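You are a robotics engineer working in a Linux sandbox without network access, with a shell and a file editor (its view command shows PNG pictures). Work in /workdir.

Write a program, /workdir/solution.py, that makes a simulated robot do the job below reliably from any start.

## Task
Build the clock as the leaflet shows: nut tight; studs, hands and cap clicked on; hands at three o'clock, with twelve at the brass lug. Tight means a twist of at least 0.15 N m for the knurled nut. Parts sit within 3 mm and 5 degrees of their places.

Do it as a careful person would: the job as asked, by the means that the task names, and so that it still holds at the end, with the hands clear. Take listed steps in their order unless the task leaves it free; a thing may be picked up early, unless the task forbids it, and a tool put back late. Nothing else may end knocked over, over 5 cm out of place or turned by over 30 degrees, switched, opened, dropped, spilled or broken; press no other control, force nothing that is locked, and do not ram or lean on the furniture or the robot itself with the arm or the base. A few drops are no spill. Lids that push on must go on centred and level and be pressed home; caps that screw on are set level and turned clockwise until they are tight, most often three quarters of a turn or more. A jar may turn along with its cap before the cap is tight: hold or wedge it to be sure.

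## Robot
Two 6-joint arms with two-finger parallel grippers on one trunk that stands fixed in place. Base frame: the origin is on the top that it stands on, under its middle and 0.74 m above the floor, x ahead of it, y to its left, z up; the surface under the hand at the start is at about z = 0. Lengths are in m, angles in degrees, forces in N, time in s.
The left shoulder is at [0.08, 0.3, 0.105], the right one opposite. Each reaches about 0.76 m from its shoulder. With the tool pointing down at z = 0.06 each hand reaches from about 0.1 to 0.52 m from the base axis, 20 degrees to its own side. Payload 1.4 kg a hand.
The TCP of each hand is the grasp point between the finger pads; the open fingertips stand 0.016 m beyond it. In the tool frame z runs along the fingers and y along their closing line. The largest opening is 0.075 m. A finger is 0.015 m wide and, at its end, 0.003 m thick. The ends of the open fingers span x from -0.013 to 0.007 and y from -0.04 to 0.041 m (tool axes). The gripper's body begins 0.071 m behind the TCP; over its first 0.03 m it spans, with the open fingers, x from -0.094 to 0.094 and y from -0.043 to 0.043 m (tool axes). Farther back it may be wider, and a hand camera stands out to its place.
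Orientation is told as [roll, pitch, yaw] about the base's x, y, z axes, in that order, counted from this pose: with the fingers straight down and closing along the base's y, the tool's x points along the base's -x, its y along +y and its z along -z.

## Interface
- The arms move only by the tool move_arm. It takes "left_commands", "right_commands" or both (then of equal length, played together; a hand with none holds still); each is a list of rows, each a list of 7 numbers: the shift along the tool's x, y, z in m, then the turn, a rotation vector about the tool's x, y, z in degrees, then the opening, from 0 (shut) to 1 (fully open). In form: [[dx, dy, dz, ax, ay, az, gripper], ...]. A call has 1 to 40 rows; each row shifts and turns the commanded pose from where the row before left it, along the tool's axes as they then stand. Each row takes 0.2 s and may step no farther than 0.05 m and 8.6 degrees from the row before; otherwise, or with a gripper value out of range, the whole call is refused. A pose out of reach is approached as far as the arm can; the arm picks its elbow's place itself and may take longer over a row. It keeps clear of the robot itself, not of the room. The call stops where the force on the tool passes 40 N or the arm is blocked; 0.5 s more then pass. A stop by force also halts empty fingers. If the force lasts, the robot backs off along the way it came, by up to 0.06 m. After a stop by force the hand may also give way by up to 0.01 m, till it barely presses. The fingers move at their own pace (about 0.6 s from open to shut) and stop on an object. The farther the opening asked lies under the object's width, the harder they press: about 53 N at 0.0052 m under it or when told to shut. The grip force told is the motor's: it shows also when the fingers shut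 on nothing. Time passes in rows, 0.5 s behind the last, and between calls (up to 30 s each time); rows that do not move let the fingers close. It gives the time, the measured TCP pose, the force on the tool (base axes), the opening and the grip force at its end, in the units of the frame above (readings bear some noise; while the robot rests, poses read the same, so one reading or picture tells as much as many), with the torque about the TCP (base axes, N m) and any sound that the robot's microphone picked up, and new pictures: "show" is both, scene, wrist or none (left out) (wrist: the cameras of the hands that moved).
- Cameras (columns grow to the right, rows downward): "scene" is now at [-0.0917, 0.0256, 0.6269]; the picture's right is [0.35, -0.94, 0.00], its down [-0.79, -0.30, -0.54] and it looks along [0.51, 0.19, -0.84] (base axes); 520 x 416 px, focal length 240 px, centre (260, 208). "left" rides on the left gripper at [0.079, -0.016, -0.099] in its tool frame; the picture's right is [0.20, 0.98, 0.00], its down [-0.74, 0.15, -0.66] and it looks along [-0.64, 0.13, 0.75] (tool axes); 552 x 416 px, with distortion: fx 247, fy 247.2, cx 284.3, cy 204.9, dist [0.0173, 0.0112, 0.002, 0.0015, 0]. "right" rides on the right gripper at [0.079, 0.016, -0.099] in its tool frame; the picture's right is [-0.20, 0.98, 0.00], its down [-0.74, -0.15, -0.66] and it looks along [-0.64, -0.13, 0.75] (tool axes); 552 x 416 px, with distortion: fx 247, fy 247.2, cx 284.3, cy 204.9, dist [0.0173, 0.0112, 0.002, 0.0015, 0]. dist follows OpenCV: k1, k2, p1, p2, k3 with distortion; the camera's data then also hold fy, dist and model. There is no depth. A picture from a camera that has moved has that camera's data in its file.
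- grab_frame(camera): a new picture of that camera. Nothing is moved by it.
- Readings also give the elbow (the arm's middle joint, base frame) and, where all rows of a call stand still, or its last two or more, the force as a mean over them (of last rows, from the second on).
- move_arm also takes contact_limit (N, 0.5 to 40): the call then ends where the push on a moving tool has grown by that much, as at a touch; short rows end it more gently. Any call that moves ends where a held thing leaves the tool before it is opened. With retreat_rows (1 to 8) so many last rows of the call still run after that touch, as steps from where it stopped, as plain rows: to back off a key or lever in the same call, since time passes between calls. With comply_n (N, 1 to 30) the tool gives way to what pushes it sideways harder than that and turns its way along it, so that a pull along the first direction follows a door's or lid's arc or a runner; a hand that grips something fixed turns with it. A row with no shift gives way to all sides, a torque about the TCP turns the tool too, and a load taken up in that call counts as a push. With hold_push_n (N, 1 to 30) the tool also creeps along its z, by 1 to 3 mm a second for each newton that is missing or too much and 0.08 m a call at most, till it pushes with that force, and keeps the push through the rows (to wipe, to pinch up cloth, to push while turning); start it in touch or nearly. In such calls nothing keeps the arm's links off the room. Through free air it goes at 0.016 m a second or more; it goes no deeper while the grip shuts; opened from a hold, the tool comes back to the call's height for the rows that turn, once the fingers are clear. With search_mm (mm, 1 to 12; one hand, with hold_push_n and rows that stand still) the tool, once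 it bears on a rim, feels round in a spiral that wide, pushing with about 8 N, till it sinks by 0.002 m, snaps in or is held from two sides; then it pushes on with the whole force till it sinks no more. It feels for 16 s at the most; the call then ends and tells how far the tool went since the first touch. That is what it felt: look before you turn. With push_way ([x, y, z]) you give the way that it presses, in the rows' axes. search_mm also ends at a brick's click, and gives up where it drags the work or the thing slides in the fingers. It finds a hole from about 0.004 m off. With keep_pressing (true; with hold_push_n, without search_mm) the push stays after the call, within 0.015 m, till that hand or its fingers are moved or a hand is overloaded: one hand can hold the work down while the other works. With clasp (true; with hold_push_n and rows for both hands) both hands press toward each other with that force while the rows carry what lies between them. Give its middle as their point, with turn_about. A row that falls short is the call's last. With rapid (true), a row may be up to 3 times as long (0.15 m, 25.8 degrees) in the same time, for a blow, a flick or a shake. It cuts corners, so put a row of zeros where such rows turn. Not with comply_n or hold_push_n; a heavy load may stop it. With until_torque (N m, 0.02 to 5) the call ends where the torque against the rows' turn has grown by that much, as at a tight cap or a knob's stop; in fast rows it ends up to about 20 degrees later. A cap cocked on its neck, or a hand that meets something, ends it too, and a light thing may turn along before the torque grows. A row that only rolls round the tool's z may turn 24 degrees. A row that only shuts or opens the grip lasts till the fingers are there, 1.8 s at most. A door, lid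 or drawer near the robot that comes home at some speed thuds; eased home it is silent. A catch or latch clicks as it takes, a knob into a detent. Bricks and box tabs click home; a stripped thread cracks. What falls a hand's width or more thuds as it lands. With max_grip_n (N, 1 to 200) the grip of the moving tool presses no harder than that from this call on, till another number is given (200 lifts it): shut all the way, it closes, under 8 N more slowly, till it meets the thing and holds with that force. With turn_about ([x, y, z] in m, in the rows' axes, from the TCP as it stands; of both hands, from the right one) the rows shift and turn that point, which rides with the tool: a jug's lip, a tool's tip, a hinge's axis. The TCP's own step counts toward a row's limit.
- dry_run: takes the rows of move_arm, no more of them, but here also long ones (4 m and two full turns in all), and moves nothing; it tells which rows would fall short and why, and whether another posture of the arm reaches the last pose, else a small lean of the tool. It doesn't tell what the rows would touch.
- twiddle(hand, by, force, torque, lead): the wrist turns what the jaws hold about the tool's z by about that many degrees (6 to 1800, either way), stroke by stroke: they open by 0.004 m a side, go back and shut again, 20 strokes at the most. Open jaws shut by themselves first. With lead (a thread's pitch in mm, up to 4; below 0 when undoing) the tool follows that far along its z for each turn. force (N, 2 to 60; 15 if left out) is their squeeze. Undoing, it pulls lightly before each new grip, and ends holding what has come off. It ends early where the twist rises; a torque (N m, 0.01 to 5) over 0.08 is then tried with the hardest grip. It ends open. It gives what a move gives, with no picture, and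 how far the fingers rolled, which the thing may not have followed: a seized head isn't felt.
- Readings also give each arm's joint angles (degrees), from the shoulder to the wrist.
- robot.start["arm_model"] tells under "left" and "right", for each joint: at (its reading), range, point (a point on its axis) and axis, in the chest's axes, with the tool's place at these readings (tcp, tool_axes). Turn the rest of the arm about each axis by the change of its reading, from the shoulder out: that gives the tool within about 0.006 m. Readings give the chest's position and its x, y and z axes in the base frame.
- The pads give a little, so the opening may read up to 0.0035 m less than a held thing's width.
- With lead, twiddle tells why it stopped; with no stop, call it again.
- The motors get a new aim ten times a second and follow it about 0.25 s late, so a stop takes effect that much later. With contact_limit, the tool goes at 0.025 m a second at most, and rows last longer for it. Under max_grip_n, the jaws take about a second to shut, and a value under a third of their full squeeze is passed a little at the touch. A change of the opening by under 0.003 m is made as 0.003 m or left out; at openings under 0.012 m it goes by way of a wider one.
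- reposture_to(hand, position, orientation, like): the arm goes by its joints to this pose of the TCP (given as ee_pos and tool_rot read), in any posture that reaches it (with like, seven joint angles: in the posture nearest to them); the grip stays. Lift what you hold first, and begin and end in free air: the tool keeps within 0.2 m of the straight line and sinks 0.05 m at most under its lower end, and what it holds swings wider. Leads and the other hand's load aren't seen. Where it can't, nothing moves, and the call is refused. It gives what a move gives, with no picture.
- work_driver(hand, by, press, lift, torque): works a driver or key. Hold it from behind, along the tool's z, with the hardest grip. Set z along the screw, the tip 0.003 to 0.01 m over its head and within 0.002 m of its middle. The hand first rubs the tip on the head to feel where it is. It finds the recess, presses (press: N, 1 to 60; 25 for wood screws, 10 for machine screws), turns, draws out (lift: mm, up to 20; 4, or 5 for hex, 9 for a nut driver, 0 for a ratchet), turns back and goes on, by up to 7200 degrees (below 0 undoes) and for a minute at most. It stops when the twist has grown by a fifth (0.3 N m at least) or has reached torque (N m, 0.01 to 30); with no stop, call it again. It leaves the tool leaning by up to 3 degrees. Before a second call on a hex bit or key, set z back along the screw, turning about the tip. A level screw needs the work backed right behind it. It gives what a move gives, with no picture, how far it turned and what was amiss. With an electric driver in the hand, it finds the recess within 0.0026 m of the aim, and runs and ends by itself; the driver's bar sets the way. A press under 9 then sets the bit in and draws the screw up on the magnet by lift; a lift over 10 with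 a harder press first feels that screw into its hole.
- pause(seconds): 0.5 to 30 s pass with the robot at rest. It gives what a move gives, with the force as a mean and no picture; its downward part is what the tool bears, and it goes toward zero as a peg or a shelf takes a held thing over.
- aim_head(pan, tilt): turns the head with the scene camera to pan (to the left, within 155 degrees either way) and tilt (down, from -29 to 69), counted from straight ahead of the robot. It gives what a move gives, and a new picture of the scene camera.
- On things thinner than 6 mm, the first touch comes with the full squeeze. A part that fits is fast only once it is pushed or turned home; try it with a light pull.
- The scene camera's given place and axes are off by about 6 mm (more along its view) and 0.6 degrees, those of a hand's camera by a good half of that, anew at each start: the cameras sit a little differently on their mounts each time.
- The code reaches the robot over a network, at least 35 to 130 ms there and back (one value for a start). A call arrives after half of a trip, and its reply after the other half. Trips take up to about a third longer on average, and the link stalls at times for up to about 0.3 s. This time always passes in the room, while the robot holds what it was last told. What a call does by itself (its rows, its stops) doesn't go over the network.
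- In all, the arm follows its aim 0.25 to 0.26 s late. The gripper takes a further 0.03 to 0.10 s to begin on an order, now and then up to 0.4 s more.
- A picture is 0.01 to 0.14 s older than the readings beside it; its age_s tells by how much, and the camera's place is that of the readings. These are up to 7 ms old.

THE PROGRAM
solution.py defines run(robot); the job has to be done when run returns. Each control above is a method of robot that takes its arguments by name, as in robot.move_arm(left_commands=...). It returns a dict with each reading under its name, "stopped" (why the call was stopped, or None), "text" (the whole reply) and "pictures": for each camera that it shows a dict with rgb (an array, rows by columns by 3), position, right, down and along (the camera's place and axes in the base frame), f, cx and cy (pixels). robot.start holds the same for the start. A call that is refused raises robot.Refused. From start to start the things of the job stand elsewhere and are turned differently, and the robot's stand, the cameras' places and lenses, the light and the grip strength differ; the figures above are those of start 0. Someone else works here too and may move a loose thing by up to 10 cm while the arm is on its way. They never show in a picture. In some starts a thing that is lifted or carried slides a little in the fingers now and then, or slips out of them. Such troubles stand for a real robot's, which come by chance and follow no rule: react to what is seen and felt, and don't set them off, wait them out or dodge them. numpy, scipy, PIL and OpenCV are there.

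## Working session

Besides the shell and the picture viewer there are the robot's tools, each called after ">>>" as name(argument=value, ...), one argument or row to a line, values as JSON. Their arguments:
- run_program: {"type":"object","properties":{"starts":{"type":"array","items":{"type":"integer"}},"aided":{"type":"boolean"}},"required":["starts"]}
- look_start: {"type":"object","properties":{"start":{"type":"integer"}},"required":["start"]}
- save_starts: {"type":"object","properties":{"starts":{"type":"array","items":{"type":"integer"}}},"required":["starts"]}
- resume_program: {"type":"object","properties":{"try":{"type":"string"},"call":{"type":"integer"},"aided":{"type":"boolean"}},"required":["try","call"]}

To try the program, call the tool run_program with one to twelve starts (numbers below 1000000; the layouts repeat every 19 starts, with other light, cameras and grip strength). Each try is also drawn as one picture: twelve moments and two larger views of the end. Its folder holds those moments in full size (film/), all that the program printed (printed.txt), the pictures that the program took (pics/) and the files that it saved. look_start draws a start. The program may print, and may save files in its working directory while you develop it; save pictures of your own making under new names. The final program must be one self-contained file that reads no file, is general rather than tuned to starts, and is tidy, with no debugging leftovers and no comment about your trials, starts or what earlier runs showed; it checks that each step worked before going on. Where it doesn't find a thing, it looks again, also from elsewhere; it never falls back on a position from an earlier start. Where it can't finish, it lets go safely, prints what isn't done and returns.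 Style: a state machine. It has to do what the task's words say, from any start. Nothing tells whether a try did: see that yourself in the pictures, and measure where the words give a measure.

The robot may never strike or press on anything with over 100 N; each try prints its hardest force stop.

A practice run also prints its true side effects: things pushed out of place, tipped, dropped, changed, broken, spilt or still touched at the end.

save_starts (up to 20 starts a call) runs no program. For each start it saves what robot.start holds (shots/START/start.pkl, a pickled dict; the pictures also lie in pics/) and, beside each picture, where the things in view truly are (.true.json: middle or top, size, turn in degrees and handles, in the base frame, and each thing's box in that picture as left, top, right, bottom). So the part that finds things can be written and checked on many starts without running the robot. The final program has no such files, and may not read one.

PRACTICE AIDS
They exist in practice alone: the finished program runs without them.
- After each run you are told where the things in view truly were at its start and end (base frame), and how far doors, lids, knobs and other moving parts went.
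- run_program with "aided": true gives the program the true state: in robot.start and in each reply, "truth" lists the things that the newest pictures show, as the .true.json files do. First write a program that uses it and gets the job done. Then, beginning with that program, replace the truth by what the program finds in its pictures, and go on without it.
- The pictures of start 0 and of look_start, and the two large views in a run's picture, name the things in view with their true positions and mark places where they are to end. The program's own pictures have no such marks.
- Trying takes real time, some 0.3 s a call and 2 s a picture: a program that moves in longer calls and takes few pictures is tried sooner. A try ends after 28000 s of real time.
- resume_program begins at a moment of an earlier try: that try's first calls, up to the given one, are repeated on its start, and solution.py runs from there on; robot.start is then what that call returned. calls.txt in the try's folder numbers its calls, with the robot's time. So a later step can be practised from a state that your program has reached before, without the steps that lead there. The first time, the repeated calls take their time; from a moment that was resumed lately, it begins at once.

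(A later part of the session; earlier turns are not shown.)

```bash
cd /workdir; cat src/a_geom.py src/b_vision.py src/c_models.py
```

```text
from collections import namedtuple

import cv2
import numpy as np
from scipy.optimize import least_squares
from scipy.spatial.transform import Rotation

MM = 0.001
DEG = np.pi / 180
TOOL_DOWN = np.diag([-1.0, 1.0, -1.0])


# ---------------------------------------------------------------- geometry

def rotation(vector):
    return cv2.Rodrigues(np.asarray(vector, float))[0]


def rotation_vector(matrix):
    return Rotation.from_matrix(matrix[:3, :3]).as_rotvec()


def frame(place=(0, 0, 0), axes=np.eye(3)):
    pose = np.eye(4)
    pose[:3, :3], pose[:3, 3] = axes, place
    return pose


def shift(x=0.0, y=0.0, z=0.0):
    return frame((x, y, z))


def turn(x=0.0, y=0.0, z=0.0):
    return frame(axes=rotation((x, y, z)))


def inverse(pose):
    return frame(-pose[:3, :3].T @ pose[:3, 3], pose[:3, :3].T)


def carry(pose, points):
    return np.asarray(points, float) @ pose[:3, :3].T + pose[:3, 3]


def nudge(pose, step):
    """The pose shifted by step[:3] and turned by step[3:], both in its own axes."""
    return pose @ frame(step[:3], rotation(step[3:]))


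def difference(start, end):
    """The step that nudges start to end."""
    between = inverse(start) @ end
    return np.r_[between[:3, 3], rotation_vector(between)]


def heading(pose):
    return np.arctan2(pose[1, 0], pose[0, 0])


def wrap(angle, period=2 * np.pi):
    return (angle + period / 2) % period - period / 2


def norm(vector):
    return float(np.linalg.norm(vector))


def square_up(columns):
    u, _, vt = np.linalg.svd(np.array(columns, float).T)
    return u @ vt


# ---------------------------------------------------------------- pictures

class Picture:
    """One camera picture, colour-balanced on the green table top, with its lens and pose."""

    def __init__(self, data):
        self.pose = frame(data['position'], square_up([data['right'], data['down'], data['along']]))
        self.focal = np.array([data['f'], data.get('fy', data['f'])], float)
        self.middle = np.array([data['cx'], data['cy']]) - 0.5
        self.lens = np.array(data.get('dist', [0] * 5), float)
        raw = np.asarray(data['rgb'], np.float32)
        self.height, self.width = raw.shape[:2]
        self.rgb = cv2.GaussianBlur(raw * self._balance(raw), (0, 0), 0.6)
        self.cover = []
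        self._slopes = None

    @staticmethod
    def _balance(raw):
        pixels = cv2.blur(raw, (5, 5))[::4, ::4].reshape(-1, 3) + 1
        tint = np.log(pixels[:, [0, 2]] / pixels[:, [1]])
        green = (pixels[:, 1] > 45) & (tint.sum(1) < -0.25) & (tint.max(1) < 0.02) & (tint.min(1) > -0.55)
        if green.sum() < 200:
            return np.ones(3, np.float32)
        return (PAINT['table'] / np.median(pixels[green] / pixels[green][:, [1]], 0)
                / np.percentile(pixels[green, 1], 70)).astype(np.float32)

    def project(self, points):
        local = (np.asarray(points, float) - self.pose[:3, 3]) @ self.pose[:3, :3]
        x, y = np.moveaxis(local[..., :2] / np.maximum(local[..., 2:], 0.005), -1, 0)
        k1, k2, p1, p2, k3 = self.lens
        r2 = np.minimum(x * x + y * y, 4)
        gain = 1 + r2 * (k1 + r2 * (k2 + r2 * k3))
        return np.stack([x * gain + 2 * p1 * x * y + p2 * (r2 + 2 * x * x),
                         y * gain + 2 * p2 * x * y + p1 * (r2 + 2 * y * y)], -1) * self.focal + self.middle

    def on_plane(self, pixels, z):
        """Where the rays through these pixels meet the level plane at height z."""
        flat = (np.asarray(pixels, float).reshape(-1, 1, 2) - self.middle) / self.focal
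        flat = cv2.undistortPoints(flat, np.eye(3), self.lens).reshape(-1, 2)
        rays = np.c_[flat, np.ones(len(flat))] @ self.pose[:3, :3].T
        return self.pose[:3, 3] + rays * ((z - self.pose[2, 3]) / np.minimum(rays[:, 2:], -1e-3))

    def inside(self, pixels, border=3):
        return ((pixels >= border) & (pixels < [self.width - border, self.height - border])).all(-1)

    def sample(self, pixels, image=None):
        grid = pixels.astype(np.float32)
        return cv2.remap(self.rgb if image is None else image, grid[..., 0], grid[..., 1],
                         cv2.INTER_LINEAR, borderMode=cv2.BORDER_REPLICATE)

    def slopes(self):
        """Colour gradients along columns and rows, relative to the local brightness."""
        if self._slopes is None:
            soft = cv2.GaussianBlur(self.rgb, (0, 0), 1.2)
            level = soft.mean(2, keepdims=True) + 8
            self._slopes = np.dstack([np.gradient(soft, axis=1), np.gradient(soft, axis=0)]) / level
        return self._slopes


# ---------------------------------------------------------------- fitting models to pictures

Solid = namedtuple('Solid', 'corners paint traced', defaults=(True,))
Edges = namedtuple('Edges', 'points pixels normals probes paints')
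Fit = namedtuple('Fit', 'pose quality count weight')


def fill(mask, outline, value):
    cv2.fillPoly(mask, [np.round(np.clip(outline, -3000, 3000) * 16).astype(np.int32)], value, shift=4)


def silhouette(picture, points, flat=False):
    """The outline of a convex solid or of a flat polygon, as indices and as pixels."""
    pixels = picture.project(points)
    if flat:
        order = np.arange(len(pixels))[::1 if cv2.contourArea(pixels.astype(np.float32), True) > 0 else -1]
    else:
        order = cv2.convexHull(pixels.astype(np.float32), returnPoints=False)[:, 0]
    return order, pixels[order]


def cover_mask(picture):
    """Pixels that the gripper hides, or may hide."""
    mask = np.zeros((picture.height, picture.width), np.uint8)
    for points in picture.cover:
        fill(mask, silhouette(picture, points)[1], 1)
    return cv2.dilate(mask, np.ones((7, 7), np.uint8)) > 0


def colour_probe(inner, outer):
    """Weights on R, G, B that give about 1 for the step between two paints, whatever the light."""
    lighter = np.clip(np.log(inner.sum() / outer.sum()), -1, 1)
    probe = inner / norm(inner) - outer / norm(outer) + 0.12 * lighter
    return probe * ((inner + outer).mean() / 2 + 8) / (probe @ (inner - outer))


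def visible_edges(picture, solids, pose, ground='table', spacing=2.0):
    """Points on the outlines of convex solids, painted in their order, with the colour step at each."""
    labels = np.zeros((picture.height, picture.width), np.uint8)
    outlines = []
    for number, solid in enumerate(solids, 1):
        order, outline = silhouette(picture, carry(pose, solid.corners), np.ptp(solid.corners[:, 2]) == 0)
        fill(labels, outline, number)
        outlines.append((solid.corners[order], outline))
    if picture.cover:
        labels[cover_mask(picture)] = 255
    paints = [ground] + [solid.paint for solid in solids]
    found = []
    for number, (solid, (corners, outline)) in enumerate(zip(solids, outlines), 1):
        if not solid.traced:
            continue
        sides = np.roll(outline, -1, 0) - outline
        lengths = np.hypot(*sides.T) + 1e-9
        ends = np.cumsum(lengths)
        along = np.arange(spacing / 2, min(ends[-1], 3000), spacing)
        side = np.searchsorted(ends, along)
        share = (1 - (ends[side] - along) / lengths[side])[:, None]
        points = corners[side] * (1 - share) + np.roll(corners, -1, 0)[side] * share
        normals = sides[side, ::-1] * [1, -1] / lengths[side, None]
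        pixels = picture.project(carry(pose, points))
        shown = picture.inside(pixels, 4)
        points, pixels, normals = points[shown], pixels[shown], normals[shown]
        inner, outer = (labels[tuple(np.round(pixels + reach * normals).astype(int).T[::-1])] for reach in (-1, 2))
        for behind in np.unique(outer[(inner == number) & (outer < number)]):
            other = paints[behind]
            if other is not None and other != solid.paint:
                pick = (inner == number) & (outer == behind)
                probe = colour_probe(PAINT[solid.paint], PAINT[other])
                found.append((points[pick], pixels[pick], normals[pick], np.tile(probe, (pick.sum(), 1)),
                              np.full(pick.sum(), number - 1)))
    if not found:
        return None
    return Edges(*map(np.concatenate, zip(*found)))


def edge_offsets(picture, edges, pixels, window):
    """How far along its normal each edge lies from where it is expected, and how plain it is."""
    steps = np.arange(-2 * window - 2, 2 * window + 2.1, 0.5)
    colours = picture.sample(pixels[:, None] + steps[:, None] * edges.normals[:, None])
    profile = np.einsum('nsc,nc->ns', colours, edges.probes)
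    level = colours.mean(2)
    step = profile[:, :-4] - profile[:, 4:]
    before, here, after = step[:, :-2], step[:, 1:-1], step[:, 2:]
    strength = here / ((level[:, 1:-5] + level[:, 5:-1]) / 2 + 8)
    where = steps[3:-3] + 0.25 * (before - after) / np.minimum(before + after - 2 * here, -1e-6)
    plain = np.where((here >= before) & (here > after), np.clip(strength / 0.4, 0, 1), 0)
    best = np.argmax(plain ** 2 * np.exp(-0.5 * np.minimum((where / window) ** 2, 50)), 1)
    rows = np.arange(len(best))
    return np.clip(where[rows, best], -50, 50), plain[rows, best]


def slide(picture, edges, reach):
    """The shift in the picture, within reach pixels, that best lays the edges on it, and its score."""
    slopes = np.pad(picture.slopes(), ((reach, reach), (reach, reach), (0, 0)))
    total = np.zeros((2 * reach + 1, 2 * reach + 1), np.float32)
    chosen = np.arange(0, len(edges.pixels), 1 + len(edges.pixels) // 250)
    for i in chosen:
        column, row = np.round(edges.pixels[i]).astype(int)
        weights = -np.outer(edges.normals[i], edges.probes[i]).ravel().astype(np.float32)
        total += np.clip(slopes[row:row + 2 * reach + 1, column:column + 2 * reach + 1] @ weights / 0.14, 0, 1)
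    row, column = np.unravel_index(total.argmax(), total.shape)
    return np.array([column - reach, row - reach], float), total.max() / len(chosen)


def fit_model(picture, solids, guess, spread, reach=0, ground='table'):
    """The pose of a model, near a guess that may be off by spread (three shifts, three turns)."""
    spread = np.asarray(spread, float)
    step = np.zeros(6)

    def linearise(edges):
        pixels = picture.project(carry(nudge(guess, step * spread), edges.points))
        moved = [picture.project(carry(nudge(guess, (step + 0.01 * unit) * spread), edges.points))
                 for unit in np.eye(6)]
        return pixels, np.stack(moved, -1) / 0.01 - pixels[..., None] / 0.01

    if reach:
        edges = visible_edges(picture, solids, guess, ground)
        if edges is None:
            return Fit(guess, 0.0, 0, np.zeros((6, 6)))
        offset, _ = slide(picture, edges, reach)
        motion = linearise(edges)[1].mean(0)
        step = motion.T @ np.linalg.solve(motion @ motion.T + 0.25 * np.eye(2), offset)
    for window in (4, 3, 2, 1.5, 1, 1):
        edges = visible_edges(picture, solids, nudge(guess, step * spread), ground)
        if edges is None:
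            return Fit(guess, 0.0, 0, np.zeros((6, 6)))
        pixels, motion = linearise(edges)
        offsets, plain = edge_offsets(picture, edges, pixels, window)
        rates = np.einsum('nk,nkj->nj', edges.normals, motion)
        change = np.zeros(6)
        for _ in range(5):
            misfit = offsets - rates @ change
            weights = plain ** 2 / (1 + (misfit / (0.6 * window)) ** 2) ** 2
            weight = rates.T * weights @ rates
            change = np.linalg.solve(weight + np.eye(6), rates.T @ (weights * offsets) - step)
        step = step + change
    quality = float(np.mean(np.minimum(1.5 * plain, 1) * (np.abs(misfit) < 1.2)))
    return Fit(nudge(guess, step * spread), quality, len(plain), weight / np.outer(spread, spread))


# ---------------------------------------------------------------- what the things look like (sizes in mm)

PAINT = {name: np.array(rgb, float) for name, rgb in dict(
    table=(118, 135, 103), wood=(132, 109, 69), wall=(104, 93, 60), floor=(100, 80, 50), dark=(44, 33, 22),
    grey=(120, 122, 109), brass=(112, 85, 24), black=(42, 43, 38), blue=(28, 54, 76), hole=(30, 33, 27),
    board=(83, 65, 43), edge=(60, 56, 38), white=(155, 159, 142), steel=(85, 89, 78), red=(145, 43, 35),
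    yellow=(165, 138, 40), orange=(134, 91, 46)).items()}

FLOOR, RIM, FACE_TOP, PIN_TOP, SHAFT_TOP = 10, 26, 34, 41, 63
PINS = [(64, 0), (0, -64), (-64, 0), (0, 64)]
FINGERTIP = 15


def sheet(outline, z):
    return np.c_[outline, np.full(len(outline), z)] * MM


def prism(outline, low, high):
    return np.vstack([sheet(outline, low), sheet(outline, high)])


def ring(radius, x=0.0, y=0.0):
    angles = np.linspace(0, 2 * np.pi, 96 if radius > 20 else 32, endpoint=False)
    return np.c_[x + radius * np.cos(angles), y + radius * np.sin(angles)]


def oblong(x0, x1, y0, y1):
    return np.array([(x0, y0), (x1, y0), (x1, y1), (x0, y1)], float)


def cylinder(radius, low, high, x=0.0, y=0.0):
    return prism(ring(radius, x, y), low, high)


def domed(radius, low, shoulder, top_radius, top, x=0.0, y=0.0):
    return np.vstack([cylinder(radius, low, shoulder, x, y), sheet(ring(top_radius, x, y), top)])


def block(x0, x1, y0, y1, low, high):
    return prism(oblong(x0, x1, y0, y1), low, high)


def placed(solids, pose):
    return [solid._replace(corners=carry(pose, solid.corners)) for solid in solids]


def untraced(solids):
    return [solid._replace(traced=False) for solid in solids]


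def clock_hand(paint, length, shoulder, half_width):
    outline = np.array([(0, -half_width), (shoulder, -half_width), (length, 0), (shoulder, half_width),
                        (0, half_width)])
    return [Solid(prism(outline, 2, 4.7), paint), Solid(cylinder(8, 0, 6), paint)]


CLAMPS = ([Solid(sheet(oblong(70, 112, -13, 13), 2.5), 'brass')]
          + [Solid(sheet(oblong(84, 116, 12.8 * side, 28.8 * side), 7.5), 'grey') for side in (-1, 1)]
          + [Solid(carry(turn(z=angle * DEG), sheet(oblong(73, 89, -16, 16), 7.5)), 'grey')
             for angle in (60, 180, 300)])
TUB = [Solid(cylinder(72, 0, RIM), 'wall', False), Solid(sheet(ring(60), RIM), 'floor', False)]
GUIDES = [Solid(block(x0 * along - 4, 36.1 * along - 4, y0 * across, 32.2 * across, FLOOR + 0.5, 13.6), 'dark')
          for along in (-1, 1) for across in (-1, 1) for x0, y0 in ((32.7, 15.2), (20.8, 28.7))]
RIM_BAND = [Solid(sheet(np.vstack([ring(72), [(72, 0), (56.7, 0)], ring(56.7)[::-1]]), RIM), 'wood')]
CASE_PINS = [Solid(domed(2.8, RIM, PIN_TOP - 0.5, 1.8, PIN_TOP + 0.5, x, y), 'brass') for x, y in PINS]
CASE = CLAMPS + TUB + GUIDES + RIM_BAND + CASE_PINS
BOARD = [Solid(block(-90, 90, -81.5, 81.5, 0, 7), 'edge', False),
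         Solid(sheet(oblong(-90, 90, -81.5, 81.5), 7), 'board')]
MOVEMENT_BOX = [Solid(block(-36, 28, -28, 28, 0, 16), 'black', False), Solid(sheet(oblong(-36, 28, -28, 28), 16), 'black'),
                Solid(sheet(np.array([(26.4, 0), (15.5, 7.3), (15.5, -7.3)]), 16), 'white'),
                Solid(sheet(oblong(-34.6, -19.9, -13, 25.4), 16), 'grey'),
                Solid(sheet(oblong(-34.6, -19.9, -25.5, -13), 16), 'orange')]
SPINDLE = [Solid(cylinder(5.05, 16, 35), 'brass'), Solid(cylinder(3.4, 35, 42), 'white'),
           Solid(cylinder(1.8, 42, 53), 'steel')]
MOVEMENT = MOVEMENT_BOX + SPINDLE
FACE = ([Solid(cylinder(85, 0, 8), 'blue')] + [Solid(sheet(ring(3.6, x, y), 8), 'hole') for x, y in PINS]
        + [Solid(sheet(ring(20), 8), 'white', False), Solid(sheet(ring(5.3), 8), 'hole')])
WASHER = [Solid(cylinder(14, 0, 3), 'steel', False), Solid(sheet(ring(14), 3), 'grey')]
NUT = [Solid(cylinder(11.3, 0, 6), 'brass')]
STUD = [Solid(domed(6.8, 0, 8.8, 5.5, 10), 'brass')]
HOUR_HAND = clock_hand('yellow', 42, 30, 6)
MINUTE_HAND = clock_hand('red', 68, 55.5, 4.5)
CAP = [Solid(domed(6.2, 0, 6.7, 5.1, 8.3), 'white')]


def fingertips(opening):
    """The ends of both fingers, in the tool frame."""
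    corners = [(6.5, 0, 13.5), (5, 0, 15), (-5.4, 0, 15), (6.5, 2.4, 13.5), (5, 2.4, 15), (-5.4, 2.4, 15),
               (6.5, 0, -10), (-26.8, 0, -10), (5.9, 7, -10), (-26.8, 9, -10)]
    return [Solid(np.array([(x, side * (opening / 2 / MM + 0.2 + y), z) for x, y, z in corners]) * MM, 'black')
            for side in (-1, 1)]


def gripper_shape(opening, tips=True):
    """Convex pieces of the gripper, in the tool frame."""
    pieces = [block(-90, 20, -65, 65, -100, -58)]
    sections = [(-10, -28, 9), (-30, -46, 16), (-60, -60, 27)]
    for side in (-1, 1):
        for pair in zip(sections, sections[1:]):
            pieces.append(np.array([(x, side * (opening / 2 / MM + y), z) for z, far, thick in pair
                                    for x in (7, far) for y in (0, thick)]) * MM)
    return pieces + [solid.corners for solid in fingertips(opening) if tips]
```

```bash
cd /workdir; cat src/d_arm.py; cat dev/core.py; cat dev/show.py
```

```text
# ---------------------------------------------------------------- the arms and their calibration

POSE_UNITS = np.array([MM, MM, MM, DEG, DEG, DEG])
FULL_OPENING = 0.075


def upright(tip, yaw, lean=0.0):
    """The tool pose with the fingertips at tip, the camera looking along yaw, the fingers leaning that way."""
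    return frame(tip) @ turn(z=yaw) @ turn(y=-lean) @ frame(axes=TOOL_DOWN) @ shift(z=-FINGERTIP * MM)


def tip_of(tool):
    return carry(tool, (0, 0, FINGERTIP * MM))


class Arm:
    """One arm. Poses are true poses: `errors` holds what is known of how its readings are off
    (six joint offsets, a shift of the whole arm, and the shift and turn of its camera's mount)."""

    ERROR_SPREAD = np.r_[np.array([0.6, 0.7, 0.7, 3, 3, 3]) * DEG, [4 * MM] * 6, [0.4 * DEG] * 3]

    def __init__(self, robot, side):
        self.robot, self.side, self.reply = robot, side, robot.start
        model, chest = robot.start['arm_model'][side], np.array(robot.start['chest position'])
        self.real = [i for i, axis in enumerate(model['axis']) if norm(axis) > 0.5]
        self.first = np.radians(model['at'])[self.real]
        self.limits = np.radians(model['range'])[self.real]
        self.pivots = np.array(model['point'])[self.real] + chest
        self.axes = np.array([np.array(model['axis'][i]) / norm(model['axis'][i]) for i in self.real])
        self.first_tool = frame(np.array(model['tcp']) + chest, square_up(model['tool_axes']))
        self.mount = inverse(self.read_tool()) @ Picture(robot.start['pictures'][side]).pose
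        self.errors = np.zeros(15)
        self.aim = self.read_tool()
        self.grip = 1.0
        self.joints = self.first
        self._note(robot.start)

    # -- kinematics

    def chain(self, joints):
        """The tool pose at these joint angles, and the Jacobian."""
        axes, place = np.eye(3), np.zeros(3)
        pivots, directions = np.empty((6, 3)), np.empty((6, 3))
        for i in range(6):
            pivots[i], directions[i] = axes @ self.pivots[i] + place, axes @ self.axes[i]
            axes = axes @ rotation(self.axes[i] * (joints[i] - self.first[i]))
            place = pivots[i] - axes @ self.pivots[i]
        tool = frame(place, axes) @ self.first_tool
        return tool, np.vstack([np.cross(directions, tool[:3, 3] - pivots).T, directions.T])

    def unchain(self, tool, joints):
        """Joint angles near the given ones that give this tool pose, or None."""
        for _ in range(40):
            now, jacobian = self.chain(joints)
            miss = np.r_[tool[:3, 3] - now[:3, 3], rotation_vector(tool @ now.T)]
            if np.abs(miss).max() < 2e-5:
                return joints
            step = jacobian.T @ np.linalg.solve(jacobian @ jacobian.T + 1e-6 * np.eye(6), miss)
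            joints = joints + step * min(1, 0.4 / np.abs(step).max())
        return None

    def _offsets(self, joints, errors):
        """Joint offsets, with the wrist's sag under the gripper's weight, and the arm's shift."""
        tool, jacobian = self.chain(joints)
        lever = -(jacobian[2] + np.cross(jacobian[3:].T, tool[:3, :3] @ (-0.044, 0, -0.1))[:, 2])
        sag = np.array([0, 0, 0, 0.1, 0.05, 0]) * lever
        drift = self.chain(self.first + errors[:6])[0][:3, 3] - self.first_tool[:3, 3]
        return errors[:6] + sag, errors[6:9] - drift

    def tool_at(self, joints, errors=None):
        offsets, moved = self._offsets(joints, self.errors if errors is None else errors)
        return frame(moved) @ self.chain(joints + offsets)[0]

    def camera_at(self, joints, errors):
        return self.tool_at(joints, errors) @ nudge(np.eye(4), errors[9:]) @ self.mount

    def solve(self, tool, seed=None):
        """The joint readings at which the tool truly has this pose, or None."""
        joints = self.joints if seed is None else seed
        for _ in range(2):
            offsets, moved = self._offsets(joints, self.errors)
            joints = self.unchain(frame(-moved) @ tool, joints + offsets)
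            if joints is None:
                return None
            joints = joints - offsets
        return joints

    def margin(self, joints):
        """How far the joints are from their nearest limit."""
        if joints is None:
            return -np.pi
        return float(np.minimum(joints - self.limits[:, 0], self.limits[:, 1] - joints).min())

    def posture(self, tool):
        """The joint readings for a pose that has the fingers pointing roughly down."""
        away = tool[:2, 3] - self.pivots[0, :2]
        bearing = np.arctan2(away[1], away[0])
        roll = wrap(np.arctan2(-tool[1, 0], -tool[0, 0]) - bearing)
        return self.solve(tool, np.array([bearing * self.axes[0, 2], 0.4, 1.5, 1.1, 1.57, roll * self.axes[5, 2]]))

    # -- readings

    def read_tool(self):
        angles = Rotation.from_euler('xyz', self.reply[self.side + '_tool_rot'], degrees=True)
        return frame(self.reply[self.side + '_ee_pos'], angles.as_matrix() @ TOOL_DOWN)

    def _note(self, reply):
        self.reply = reply
        rough = np.radians(reply[self.side + '_joint angles'])[self.real]
        exact = self.unchain(self.read_tool(), rough)
        self.joints = rough if exact is None else exact

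    @property
    def tool(self):
        return self.tool_at(self.joints)

    @property
    def opening(self):
        return self.reply[self.side + '_opening']

    def look(self):
        reply = self.robot.grab_frame(camera=self.side)
        picture = Picture(reply['pictures'][self.side])
        picture.joints, picture.pose = self.joints, self.camera_at(self.joints, self.errors)
        picture.cover = [carry(self.tool, piece) for piece in gripper_shape(self.opening)]
        return picture

    # -- moving

    def run(self, aims, rest=1, **options):
        """Send the arm through these poses of its readings. Tells whether it went all the way."""
        rows, last = [], self.aim
        for aim in aims:
            step = difference(last, aim)
            pieces = int(max(norm(step[:3]) / 0.045, norm(step[3:]) / (8.3 * DEG))) + 1
            for piece in range(1, pieces + 1):
                rows.append(nudge(last, step * piece / pieces))
            last = aim
        rows += [last] * rest
        for first in range(0, len(rows), 40):
            commands = []
            for row in rows[first:first + 40]:
                step = difference(self.aim, row)
                commands.append([*map(float, step[:3]), *map(float, np.degrees(step[3:])), self.grip])
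                self.aim = row
            self._note(self.robot.move_arm(**{self.side + '_commands': commands}, **options))
            if self.reply['stopped'] or 'out of reach' in self.reply['text']:
                self.aim = self.read_tool()
                return False
        if 'hold_push_n' in options:
            self.aim = self.read_tool()
        return True

    def glide(self, tool, pace=0.02, **options):
        """Go straight to a pose near by."""
        joints = self.solve(tool)
        if self.margin(joints) < 0:
            return False
        step = difference(self.aim, self.chain(joints)[0])
        count = int(max(norm(step[:3]) / pace, norm(step[3:]) / (6 * DEG))) + 1
        return self.run([nudge(self.aim, step * i / count) for i in range(1, count + 1)], **options)

    def swing(self, joints, **options):
        """Go to a posture by way of the joints, and no lower than the straight line."""
        start, ends = self.joints, (self.chain(self.joints)[0], self.chain(joints)[0])
        step = difference(*ends)
        count = int(max(norm(step[:3]) / 0.022, np.abs(joints - start).max() / (5.5 * DEG))) + 2
        aims = []
        for share in np.arange(1, count + 1) / count:
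            share = share - 0.6 * np.sin(2 * np.pi * share) / (2 * np.pi)
            between = start + (joints - start) * share
            aim = self.chain(between)[0]
            raised = shift(z=max(0, ends[0][2, 3] * (1 - share) + ends[1][2, 3] * share - aim[2, 3])) @ aim
            aims.append(raised if self.margin(self.unchain(raised, between)) > 2 * DEG else aim)
        return self.run(aims, **options)

    def settle(self, tool, within=0.5 * MM, tries=4):
        """Take up the slack of the soft joints until the tool stands at the pose."""
        for _ in range(tries):
            miss = difference(self.tool, tool)
            if norm(miss[:3]) < within and norm(miss[3:]) < max(0.5 * DEG, 10 * within):
                break
            joints = self.solve(tool)
            if self.margin(joints) < 0 or not self.run([nudge(self.aim, difference(self.read_tool(), self.chain(joints)[0]))]):
                break

    def set_grip(self, width, **options):
        self.grip = float(np.clip(width / FULL_OPENING, 0, 1))
        return self.run([], rest=3, **options)


class Calibration:
    """A Kalman filter over both arms' errors and the places of the things that stand still."""

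    def __init__(self, arms):
        self.arms = {arm.side: (arm, slice(15 * i, 15 * i + 15)) for i, arm in enumerate(arms)}
        self.state = np.zeros(30)
        self.doubt = np.diag(np.tile(Arm.ERROR_SPREAD, 2) ** 2)
        self.marks = {}

    def add_mark(self, name, pose):
        """Start, or start again, to follow a thing that lies flat on the table."""
        if name not in self.marks:
            self.marks[name] = slice(len(self.state), len(self.state) + 3)
            self.state, self.doubt = np.pad(self.state, (0, 3)), np.pad(self.doubt, (0, 3))
        at = self.marks[name]
        self.state[at] = *pose[:2, 3], heading(pose)
        self.doubt[at], self.doubt[:, at] = 0, 0
        self.doubt[at, at] = np.diag([15 * MM, 15 * MM, 4 * DEG]) ** 2

    def mark(self, name, state=None):
        x, y, yaw = (self.state if state is None else state)[self.marks[name]]
        return shift(x, y) @ turn(z=yaw)

    def _update(self, misfit, noise):
        state = self.state
        for _ in range(2):
            now = misfit(state)
            rates = np.array([misfit(state + 1e-5 * unit) - now for unit in np.eye(len(state))]).T / 1e-5
            spread = rates @ self.doubt @ rates.T + noise
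            gain = self.doubt @ rates.T @ np.linalg.inv(spread)
            surprise = now + rates @ (self.state - state)
            state = self.state - gain @ surprise
        if surprise @ np.linalg.solve(spread, surprise) > 60:
            return False
        self.state, self.doubt = state, self.doubt - gain @ spread @ gain.T
        for arm, at in self.arms.values():
            arm.errors = self.state[at].copy()
        return True

    def saw_mark(self, arm, name, picture, fit):
        at, seen = self.arms[arm.side][1], inverse(picture.pose) @ fit.pose
        noise = np.linalg.inv(fit.weight + np.eye(6)) + np.diag(([0.5, 0.5, 0.3, 0.15, 0.15, 0.2] * POSE_UNITS) ** 2)
        return self._update(lambda state: difference(self.mark(name, state),
                                                     arm.camera_at(picture.joints, state[at]) @ seen), noise)

    def saw_fingers(self, arm, picture, fit):
        at, seen = self.arms[arm.side][1], inverse(picture.pose) @ fit.pose
        noise = 2 * np.linalg.inv(fit.weight[:3, :3] + np.eye(3)) + np.eye(3) * (0.15 * MM) ** 2
        return self._update(lambda state: (nudge(np.eye(4), state[at][9:]) @ arm.mount @ seen)[:3, 3], noise)

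import sys,pickle,json,glob,os
sys.path.insert(0,'/workdir/dev')
def _load(*names):
    for n in names: exec(compile(open(f'/workdir/src/{n}.py').read(),f'/workdir/src/{n}.py','exec'),globals())
_load(*sorted(os.path.basename(f)[:-3] for f in glob.glob('/workdir/src/*.py')))
np.set_printoptions(suppress=True,linewidth=200,precision=4)
from base import rpy2R, R2rpy, Kin as OldKin
def save(name,im): cv2.imwrite('/workdir/pics/'+name,np.ascontiguousarray(np.clip(im,0,255).astype(np.uint8)[...,::-1]))
def grid(ims,cols):
    ims=list(ims); h=max(i.shape[0] for i in ims); w=max(i.shape[1] for i in ims)
    ims=[cv2.copyMakeBorder(i,0,h-i.shape[0],0,w-i.shape[1],0) for i in ims]
    while len(ims)%cols: ims.append(np.zeros_like(ims[0]))
    return np.vstack([np.hstack(ims[i:i+cols]) for i in range(0,len(ims),cols)])
def logs(run): return pickle.load(open(f'/workdir/runs/{run}/log.pkl','rb'))
def shots(d,side,tag):
    for e in d['L' if side=='left' else 'R']:
        if e.get('tag')==tag and side in e['rep']['pictures']:
            r=e['rep']; c=Picture(r['pictures'][side]); c.rep=r; c.side=side
            c.tool=frame(r[side+'_ee_pos'],rpy2R(r[side+'_tool_rot'])); c.q=np.radians(r[side+'_joint angles'])[[0,1,3,4,5,6]]; c.opening=r[side+'_opening']
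            yield c
def overlay(pic,items,scale=3,box=None,pad=15,rot=True,ground='table'):
    "items: list of (solids,pose)"
    im=cv2.resize(np.clip(pic.rgb*1.15,0,255).astype(np.uint8),None,fx=scale,fy=scale,interpolation=cv2.INTER_CUBIC); allp=[]
    for solids,pose in items:
        e=visible_edges(pic,solids,pose,ground)
        if e is None: continue
        o,pl=edge_offsets(pic,e,e.pixels,1); allp.append(e.pixels)
        for u,oo,p in zip(e.pixels,o,pl):
            col=(0,255,255) if abs(oo)<0.6 and p>0.4 else (255,255,0) if abs(oo)<1.2 and p>0.4 else (255,0,255)
            cv2.circle(im,tuple(np.round(((u+.5)*scale-.5)*16).astype(int)),12,col,-1,cv2.LINE_AA,4)
    if box is None and allp:
        a=np.concatenate(allp); box=np.r_[a.min(0)-pad,a.max(0)+pad]
    if box is not None:
        b=(np.maximum(box,0)*scale).astype(int); im=im[b[1]:b[3],b[0]:b[2]]
    return np.ascontiguousarray(im[::-1,::-1] if rot else im)
def topview(pic,pose,z,half,res=0.0003):
    n=int(half/res); a=-np.arange(-n,n+1)*res
    X,Y=np.meshgrid(a,a,indexing='ij')
    return pic.sample(pic.project(carry(pose,np.stack([X,Y,np.full_like(X,z)],-1))))
def carry(pose, points): return np.asarray(points, float)[...,:3] @ pose[:3, :3].T + pose[:3, 3]
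def calib(model,P,free,views,spread,iters=4,window=1.5,ground='table',verbose=True):
    "views: list of [pic,pose,(prior pose)]; model(P,pic)->solids"
    P=dict(P); spread=np.asarray(spread,float)
    for it in range(iters):
        H=np.eye(len(free))*0.02; g=np.zeros(len(free)); Q=[]
        for v in views:
            p=v[0]; S=model(P,p)
            f=fit_model(p,S,v[2] if len(v)>2 else v[1],spread,ground=ground); v[1]=f.pose; Q.append(f.quality)
            D=[model({**P,k:P[k]+0.01},p) for k in free]
            S2=[s._replace(corners=np.hstack([s.corners]+[(d[i].corners-s.corners)/0.01 for d in D])) for i,s in enumerate(S)]
            e=visible_edges(p,S2,f.pose,ground)
            if e is None: continue
            o,pl=edge_offsets(p,e,e.pixels,window); X=e.points[:,:3]
            J=[(p.project(carry(nudge(f.pose,0.01*u*spread),X))-e.pixels)/0.01 for u in np.eye(6)]
            J+=[(p.project(carry(f.pose,X+0.01*e.points[:,3+3*k:6+3*k]))-e.pixels)/0.01 for k in range(len(free))]
            J=np.einsum('nk,jnk->nj',e.normals,np.array(J)); w=pl**2/(1+(o/(0.6*window))**2)**2
            A=J.T*w@J; b=J.T@(w*o); A[:6,:6]+=np.eye(6)
            if len(v)>2: b[:6]-=difference(v[2],f.pose)/spread
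            K=A[6:,:6]@np.linalg.inv(A[:6,:6]); H+=A[6:,6:]-K@A[:6,6:]; g+=b[6:]-K@b[:6]
        dx=np.linalg.solve(H,g)
        for k,x in zip(free,dx): P[k]+=float(np.clip(x*1.3,-1.5,1.5))
        if verbose and (it==iters-1 or it==0): print('q',np.mean(Q).round(3),np.min(Q).round(2),{k:round(P[k],2) for k in free})
    return P
def paints(views,model,names=None):
    acc={}
    for v in views:
        p=v[0]; S=model(p); lab=np.zeros((p.height,p.width),np.uint8)
        for n,s in enumerate(S,1): fill(lab,silhouette(p,carry(v[1],s.corners),np.ptp(s.corners[:,2])==0)[1],n)
        if p.cover: lab[cover_mask(p)]=255
        for n,s in enumerate(S,1):
            m=cv2.erode((lab==n).astype(np.uint8),np.ones((3,3)))>0
            if m.sum()>3: acc.setdefault(s.paint,[]).append(np.median(p.rgb[m],0))
    for k,a in acc.items(): print(k,np.percentile(a,[10,50,90],axis=0).round().astype(int).tolist())
RUN5=['005_start0','005_start7','005_start1','005_start3','005_start9','005_start13']
class FakeRobot:
    def __init__(s,i=0): s.start=pickle.load(open(f'/workdir/shots/{i}/start.pkl','rb'))
class Rec:
    def __init__(s,run):
        s.dir=sorted(glob.glob(f'/workdir/runs/{run}*'))[0]; d=pickle.load(open(s.dir+'/rec.pkl','rb')); s.calls=d['calls']; s.fits=d['fits']; s.start=d['start']; s.moves=d.get('moves')
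        files=sorted(f for f in glob.glob(s.dir+'/pics/*.png') if not os.path.basename(f).startswith('000'))
        s.file={}; k=0
        for i,(n,kw,r) in enumerate(s.calls,1):
            for c in sorted(r['pictures']):
                s.file[i]=files[k]; k+=1
    def pic(s,call):
        d=dict(list(s.calls[call-1][2]['pictures'].values())[-1]); d['rgb']=cv2.imread(s.file[call])[...,::-1]; p=Picture(d); p.call=call; p.rep=s.calls[call-1][2]; p.side=list(p.rep['pictures'])[-1]
        for f in s.fits:
            if f['call']==call: p.pose=f['pose']; p.cover=f['cover']; break
        return p
    def at(s,call):
        out=[]
        for f in s.fits:
            if f['call']==call: out.append(dict(f,solids=[Solid(*x) for x in f['solids']],fit=Fit(*f['fit'])))
        return out
    def show(s,call,scale=2.5,which=None,**k):
        p=s.pic(call); fs=s.at(call)
        if which is not None: fs=[fs[i] for i in which]
        im=overlay(p,[(f['solids'],f['fit'].pose) for f in fs],scale,**k); cv2.putText(im,str(call),(4,14),0,0.5,(255,255,0),1); return im
    def truth(s,call,name):
        return [t for t in s.calls[call-1][2].get('truth') or [] if t['name']==name]
from core import *
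import argparse
a=argparse.ArgumentParser(); a.add_argument('run'); a.add_argument('calls',type=int,nargs='+'); a.add_argument('-c',type=int,default=3); a.add_argument('-s',type=float,default=2.5); a.add_argument('-b',type=int,nargs=4); a.add_argument('-n',action='store_true'); a.add_argument('-w',type=int,nargs='+'); a.add_argument('-p',type=int,default=15)
a=a.parse_args(); r=Rec(a.run)
save('a.png',grid([r.show(c,a.s,[] if a.n else a.w,box=None if a.b is None else np.array(a.b),pad=a.p) for c in a.calls],a.c))
```

```bash
cd /workdir; cat runs/007_start11/log.txt; echo; echo ======; cat runs/007_start15/log.txt
```

```text
[1] fingers left 0.83 True [1.36 2.13 1.22]
[2] fingers right 1.00 True [-1.81 -2.45 -0.83]
[4] mark left case 0.79 True pre [  1.16 -11.27   0.66  -2.36  -2.     2.39] post [ 0.   -0.   -0.   -0.01 -0.01  0.  ]
[6] mark left case 0.79 True pre [ 1.79  1.05 -0.39  0.09 -0.01  0.16] post [ 0.17  0.07 -0.07  0.03  0.02  0.08]
[8] mark left case 0.77 True pre [ 0.32 -1.08 -0.09 -0.32  0.02 -0.19] post [ 0.08 -0.21 -0.02 -0.07  0.02 -0.13]
[10] mark left case 0.78 True pre [ 0.13  0.9  -0.3  -0.04  0.02  0.18] post [ 0.13  0.62 -0.23 -0.02  0.    0.14]
[12] fingers left 0.98 True [1.49 2.15 1.24]
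[12] errors [ 0.02  0.33  0.39  1.95  1.25 -2.47 -0.05  0.14 -0.11  1.49  2.15  1.24 -0.06  0.24  0.06] [337.7 148.    0. ] [ 0.   0.  -0.1]
[15] mark right board 0.96 True pre [ 4.53 -3.22  2.49 -2.24 -0.11  0.77] post [ 0.02  0.03  0.03 -0.05  0.01  0.01]
[17] mark right board 0.83 True pre [ 1.9   0.68  0.06  0.27  0.16 -0.22] post [ 0.21  0.14  0.07  0.06  0.09 -0.13]
[19] mark right board 0.97 True pre [-0.22  0.06 -1.22  0.56 -0.11 -0.23] post [ 0.05 -0.01 -0.66  0.23 -0.03 -0.1 ]
[19] errors [-0.02  0.37  0.05 -2.17  0.61 -1.34 -0.15 -0.16 -2.35 -1.84 -2.46 -0.78  0.02 -0.18 -0.01] [320.  -82.7   0. ] [  0.    0.  -69.1]
[19] spot [0.22 0.05 0.  ] 0.07
[19] plan 28 0 -120
[23] movement 0.92 [503.    8.9  -3.6] [  0.5   0.8 116.3] [([0.5, 0.004, 0.027], 25.0, 0, [0.0, 0.053])]
[29] grip right tip [503.9   9.3  18.8] lag [3.73 4.12 6.96] F [-1.0, 0.5, 2.0] T [-0.05, -0.08, 0.01] open 0.01 54.00
[34] [([0.221, 0.046, 0.048], 147.0, 1, [0.021, 0.075])]
[35]   ~ move_arm stopped in row 8 (right hand): the force on the tool changed by as much as was asked; the commanded pose now lies on the row's line, as far along as the tool got
[35] touch right tip [215.6  50.7  20.4] lag [0. 0. 0.] F [-0.2, 0.5, 0.9] T [0.0, -0.02, 0.0] open 0.01 54.00
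[38] [215.  50.   0.] [   0.    0. -120.] [([0.224, 0.054, 0.027], 147.0, 0, [0.0, 0.053])]
[42] movement 0.72 [221.7  44.9  -0.2] [  -0.     0.  -123.2] [([0.224, 0.054, 0.027], 147.0, 0, [0.0, 0.053])]
[44] movement 0.82 [221.7  46.3  -0.3] [  -0.    -0.  -122.2] [([0.224, 0.054, 0.027], 147.0, 0, [0.0, 0.053])]
[46] movement 0.75 [223.4  46.8  -0.1] [  -0.    -0.  -121.4] [([0.224, 0.054, 0.027], 147.0, 0, [0.0, 0.053])]
[48] movement 0.75 [221.5  45.3  -0.2] [  -0.     0.  -122.8] [([0.224, 0.054, 0.027], 147.0, 0, [0.0, 0.053])]
[53]  left tip [223.8  47.8   5.1] lag [0.3  0.5  1.22] F [-0.9, -0.1, 0.2] T [0.04, -0.01, 0.03] open 0.07 0.00
[55] grip left tip [223.3  47.4   5.3] lag [-0.2   0.1   1.32] F [0.2, -0.6, -0.8] T [-0.03, -0.01, -0.02] open 0.06 54.20
[57] lifted left tip [223.5  49.7  52.6] lag [ 0.25  2.15 -2.7 ] F [-1.1, 2.1, -1.4] T [-0.02, -0.04, -0.01] open 0.06 54.20
[58] held 0.71 [ 0.18 -0.02 -0.35 -0.03  0.01 -0.06] [222.   47.1  46.4] [  -0.5    0.2 -122.3] [([0.223, 0.055, 0.074], 147.0, 1, [0.047, 0.101])]
[68] 0 0 [ 0.1  0.2 13.1] [ 0.1 -0.1  0.3] -> [ 0.8 -0.   7.3] [-0.4 -0.4 -0.1] [0.9, -1.7, 8.9] [([0.332, 0.149, 0.046], -91.0, 1, [0.019, 0.073])]
[75] -4 0 [-4.5 -0.1 13.8] [-0.1 -0.   0.1] -> [-2.  -0.6  6.8] [-0.2 -0.4  0.1] [3.0, -2.4, 9.3] [([0.33, 0.149, 0.046], -90.0, 0, [0.019, 0.072])]
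[80] -2 0 [-2.  -0.1 13.7] [ 0. -0. -0.] -> [ 0.2 -0.8  7. ] [-0.4 -0.6 -0.1] [2.6, -0.7, 9.4] [([0.332, 0.149, 0.046], -90.0, 0, [0.019, 0.073])]
[87] 2 0 [ 1.9 -0.1 14.2] [0.1 0.2 0.2] -> [ 2.9 -0.2  7. ] [-0.3 -0.5  0.2] [1.4, -1.4, 9.0] [([0.334, 0.149, 0.046], -90.0, 0, [0.019, 0.073])]
[91] 4 0 [ 4.4  0.1 13.8] [-0.1 -0.1 -0.1] -> [ 5.9 -0.4  6.7] [-0.2 -0.6 -0.1] [1.1, -0.7, 9.2] [([0.337, 0.149, 0.046], -91.0, 0, [0.019, 0.072])]
[98] 0 2 [-0.7  2.3 14.2] [-0.1 -0.   0.1] -> [1.4 1.9 6.9] [-0.3 -0.3  0.1] [2.5, -1.9, 9.2] [([0.332, 0.151, 0.046], -91.0, 0, [0.019, 0.073])]
[102] 0 -2 [ 0.1 -2.  14.2] [-0.2 -0.1 -0.1] -> [ 1.9 -2.2  6.7] [-0.1 -0.5 -0.1] [1.8, 0.3, 9.0] [([0.333, 0.147, 0.046], -91.0, 0, [0.019, 0.072])]
[109] 0 -4 [ 0.3 -4.3 14.4] [-0.1  0.   0.1] -> [ 1.8 -4.6  6.5] [-0.6 -0.3 -0. ] [1.1, 0.6, 8.2] [([0.333, 0.145, 0.045], -91.0, 1, [0.018, 0.072])]
[116] 0 0 [-0.  -0.  13.9] [ 0. -0. -0.] -> [ 1.5 -0.5  6.2] [-0.5 -0.4  0.1] [0.7, -0.2, 9.8] [([0.333, 0.149, 0.045], -90.0, 1, [0.018, 0.072])]
[119] [([0.333, 0.153, 0.041], -90.0, 9, [0.01, 0.071])] [([0.357, 0.15, 0.021], -90.0, 0, [0.0, 0.041])]

======
[1] fingers left 0.88 True [ 3.41 -2.39 -2.63]
[2] fingers right 1.00 True [ 0.73 -2.16  2.46]
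[4] mark left case 0.80 True pre [  3.73 -14.82   2.21  -2.35  -3.52  -1.01] post [ 0.   -0.    0.01 -0.01 -0.01 -0.  ]
[6] mark left case 0.77 True pre [ 0.62 -0.46 -0.49 -0.23 -0.1   0.11] post [ 0.07 -0.07 -0.09 -0.03 -0.    0.06]
[8] mark left case 0.76 True pre [ 1.07 -1.09  0.45 -0.24 -0.27  0.01] post [ 0.31 -0.13  0.24 -0.09 -0.02  0.01]
[10] mark left case 0.79 True pre [ 0.13  0.42 -0.07 -0.03  0.    0.15] post [ 0.11  0.29 -0.05 -0.02 -0.    0.12]
[12] fingers left 0.95 True [ 3.45 -2.43 -2.79]
[12] errors [ 0.    0.46  0.4   3.62  0.07  0.84  0.01  0.05 -1.95  3.45 -2.43 -2.79  0.07 -0.15  0.01] [286.8 149.2   0. ] [ 0.   0.  -0.1]
[15] mark right board 0.98 True pre [ 0.14  2.43  4.13  0.86 -0.08 -1.25] post [-0.   -0.    0.03  0.   -0.01 -0.  ]
[17] mark right board 0.75 True pre [ 0.42  2.52  1.25 -0.46 -0.96  0.47] post [-0.42  0.79  0.43 -0.27 -0.25  0.28]
[19] mark right board 0.94 True pre [ 0.81 -0.48 -1.42  0.47 -0.23 -0.58] post [ 0.23 -0.12 -0.74  0.05 -0.19 -0.37]
[19] errors [-0.01  0.08  0.17 -0.17 -1.26 -0.75  0.03  0.07 -4.28  0.51 -2.15  2.59  0.52  0.09 -0.23] [259.6 -57.    0. ] [   0.     0.  -102.3]
[19] spot [0.12 0.14 0.  ] 0.08
[19] plan 0 0 -120
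[23] movement 0.87 [ 162.8 -224.2   -7. ] [  0.5   0.9 104.8] [([0.163, -0.226, 0.027], 16.0, 0, [0.0, 0.053])]
[24]   ~ move_arm right hand out of reach, approached as far as the arm can: row 1 (row 1: the arm would meet the robot's body; short by 0.011 m and 0.0 degrees)
[25]   ~ move_arm right hand out of reach, approached as far as the arm can: row 1 (row 1: the arm would meet the robot's body; short by 0.042 m and 2.0 degrees)
[26] grip right tip [ 163.3 -221.9   56.6] lag [ 0.3  0.2 -0.1] F [0.5, 0.6, 0.3] T [0.0, 0.0, -0.03] open 0.00 42.80
[27]   ~ move_arm right hand out of reach, approached as far as the arm can: row 1 (row 1: the arm would meet the robot's body; short by 0.013 m and 1.0 degrees)
[31] [([0.163, -0.226, 0.027], 16.0, 0, [0.0, 0.053])]
[32]   ~ move_arm stopped in row 3 (right hand): the force on the tool changed by as much as was asked; the commanded pose now lies on the row's line, as far along as the tool got
[32] touch right tip [126.6 136.3  38.2] lag [0. 0. 0.] F [-0.2, -0.9, 0.7] T [0.05, 0.0, 0.01] open 0.00 43.60
[35] [125. 135.   0.] [   0.    0. -120.] [([0.163, -0.226, 0.027], 16.0, 0, [0.0, 0.053])]
[39] movement 0.01 [125. 135.  -0.] [  -0.   -0. -120.] [([0.163, -0.226, 0.027], 16.0, 0, [0.0, 0.053])]
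[41] movement 0.01 [125. 135.   0.] [  -0.   -0. -120.] [([0.163, -0.226, 0.027], 16.0, 0, [0.0, 0.053])]
[43] movement 0.01 [125. 135.  -0.] [   0.   -0. -120.] [([0.163, -0.226, 0.027], 16.0, 0, [0.0, 0.053])]
[45] movement 0.01 [125. 135.  -0.] [   0.   -0. -120.] [([0.163, -0.226, 0.027], 16.0, 0, [0.0, 0.053])]
[50]  left tip [126.5 138.3   4.4] lag [-1.52  2.93 -2.25] F [0.7, 0.6, 0.3] T [0.0, -0.02, -0.01] open 0.08 0.10
[52] grip left tip [127.  137.7   5.5] lag [-1.02  2.43 -1.05] F [0.2, -0.8, -0.1] T [0.0, 0.01, -0.02] open 0.00 46.10
[54] lifted left tip [126.4 141.1  54.4] lag [-0.59  3.33 -1.31] F [0.8, 0.4, -0.2] T [-0.01, 0.01, 0.01] open 0.00 45.00
[55] held 0.01 [-0.04  0.02 -0.   -0.   -0.   -0.01] [124.4 138.2  48.8] [  -0.2    0.3 -120. ] [([0.163, -0.226, 0.027], 16.0, 0, [0.0, 0.053])]
[65] 0 0 [-0.1 -0.3 13.6] [0.  0.3 0. ] -> [-0.8  0.6 -5.8] [ 0.1 -0.3  0. ] [0.0, -0.2, 0.7] [([0.163, -0.226, 0.027], 16.0, 0, [0.0, 0.053])]
[69] -4 0 [-4.1  0.3 14.1] [ 0.1 -0.1  0. ] -> [-4.2  1.1 -5.4] [-0.  -0.2  0. ] [1.4, -0.4, 0.6] [([0.163, -0.226, 0.027], 16.0, 0, [0.0, 0.053])]
[75] -2 0 [-1.9 -0.1 14.1] [ 0.1 -0.   0.1] -> [-2.9  0.4 -5.6] [-0.  -0.1  0. ] [-0.1, 0.6, 2.5] [([0.163, -0.226, 0.027], 16.0, 0, [0.0, 0.053])]
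[79] 2 0 [ 1.8  0.2 14.3] [ 0. -0.  0.] -> [ 0.8  0.4 -5.8] [-0.1 -0.2 -0.1] [1.9, 0.5, 2.5] [([0.163, -0.226, 0.027], 16.0, 0, [0.0, 0.053])]
[84] 4 0 [ 3.7 -0.  13.7] [ 0.1  0.2 -0.2] -> [ 3.2 -0.  -4.7] [-0.2 -0.3 -0.1] [0.1, 0.7, 0.3] [([0.163, -0.226, 0.027], 16.0, 0, [0.0, 0.053])]
[91] 0 2 [-0.1  1.9 14.3] [-0.2  0.1  0.1] -> [-0.6  2.6 -5.5] [ 0.1 -0.3 -0.3] [0.2, -0.1, -1.1] [([0.163, -0.226, 0.027], 16.0, 0, [0.0, 0.053])]
[98] 0 -2 [-0.3 -1.9 13.8] [-0.3  0.1  0.1] -> [-0.3 -2.4 -5.7] [-0.  -0.2  0. ] [-0.4, -0.1, 1.5] [([0.163, -0.226, 0.027], 16.0, 0, [0.0, 0.053])]
[105] 0 -4 [-0.2 -4.2 14.6] [ 0.1  0.1 -0.1] -> [-1.2 -3.8 -5.9] [-0.  -0.  -0.1] [-1.9, 0.6, 0.2] [([0.163, -0.226, 0.027], 16.0, 0, [0.0, 0.053])]
[111] 0 0 [-0.6 -0.1 14. ] [ 0.1  0.3 -0.2] -> [-1.2  0.7 -5.5] [-0.1 -0.  -0.1] [-0.3, 0.2, 0.6] [([0.163, -0.226, 0.027], 16.0, 0, [0.0, 0.053])]
[114] [([0.163, -0.226, 0.027], 16.0, 0, [0.0, 0.053])] [([0.306, 0.148, 0.021], -89.0, 0, [0.0, 0.041])]
```

```bash
cd /workdir/dev; python show.py 007_start11 4 6 8 10 68 119 -n -s 2 -c 3 -b 100 60 460 416; ls ../runs/007_start11 ../runs/007_start11/film
```

```text
../runs/007_start11:
calls.txt
film
film.png
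log.txt
pics
printed.txt
rec.pkl
solution.py

../runs/007_start11/film:
00_0s.png
01_14s.png
02_25s.png
03_47s.png
04_63s.png
05_78s.png
06_93s.png
07_108s.png
08_120s.png
09_143s.png
10_159s.png
11_168s.png
```

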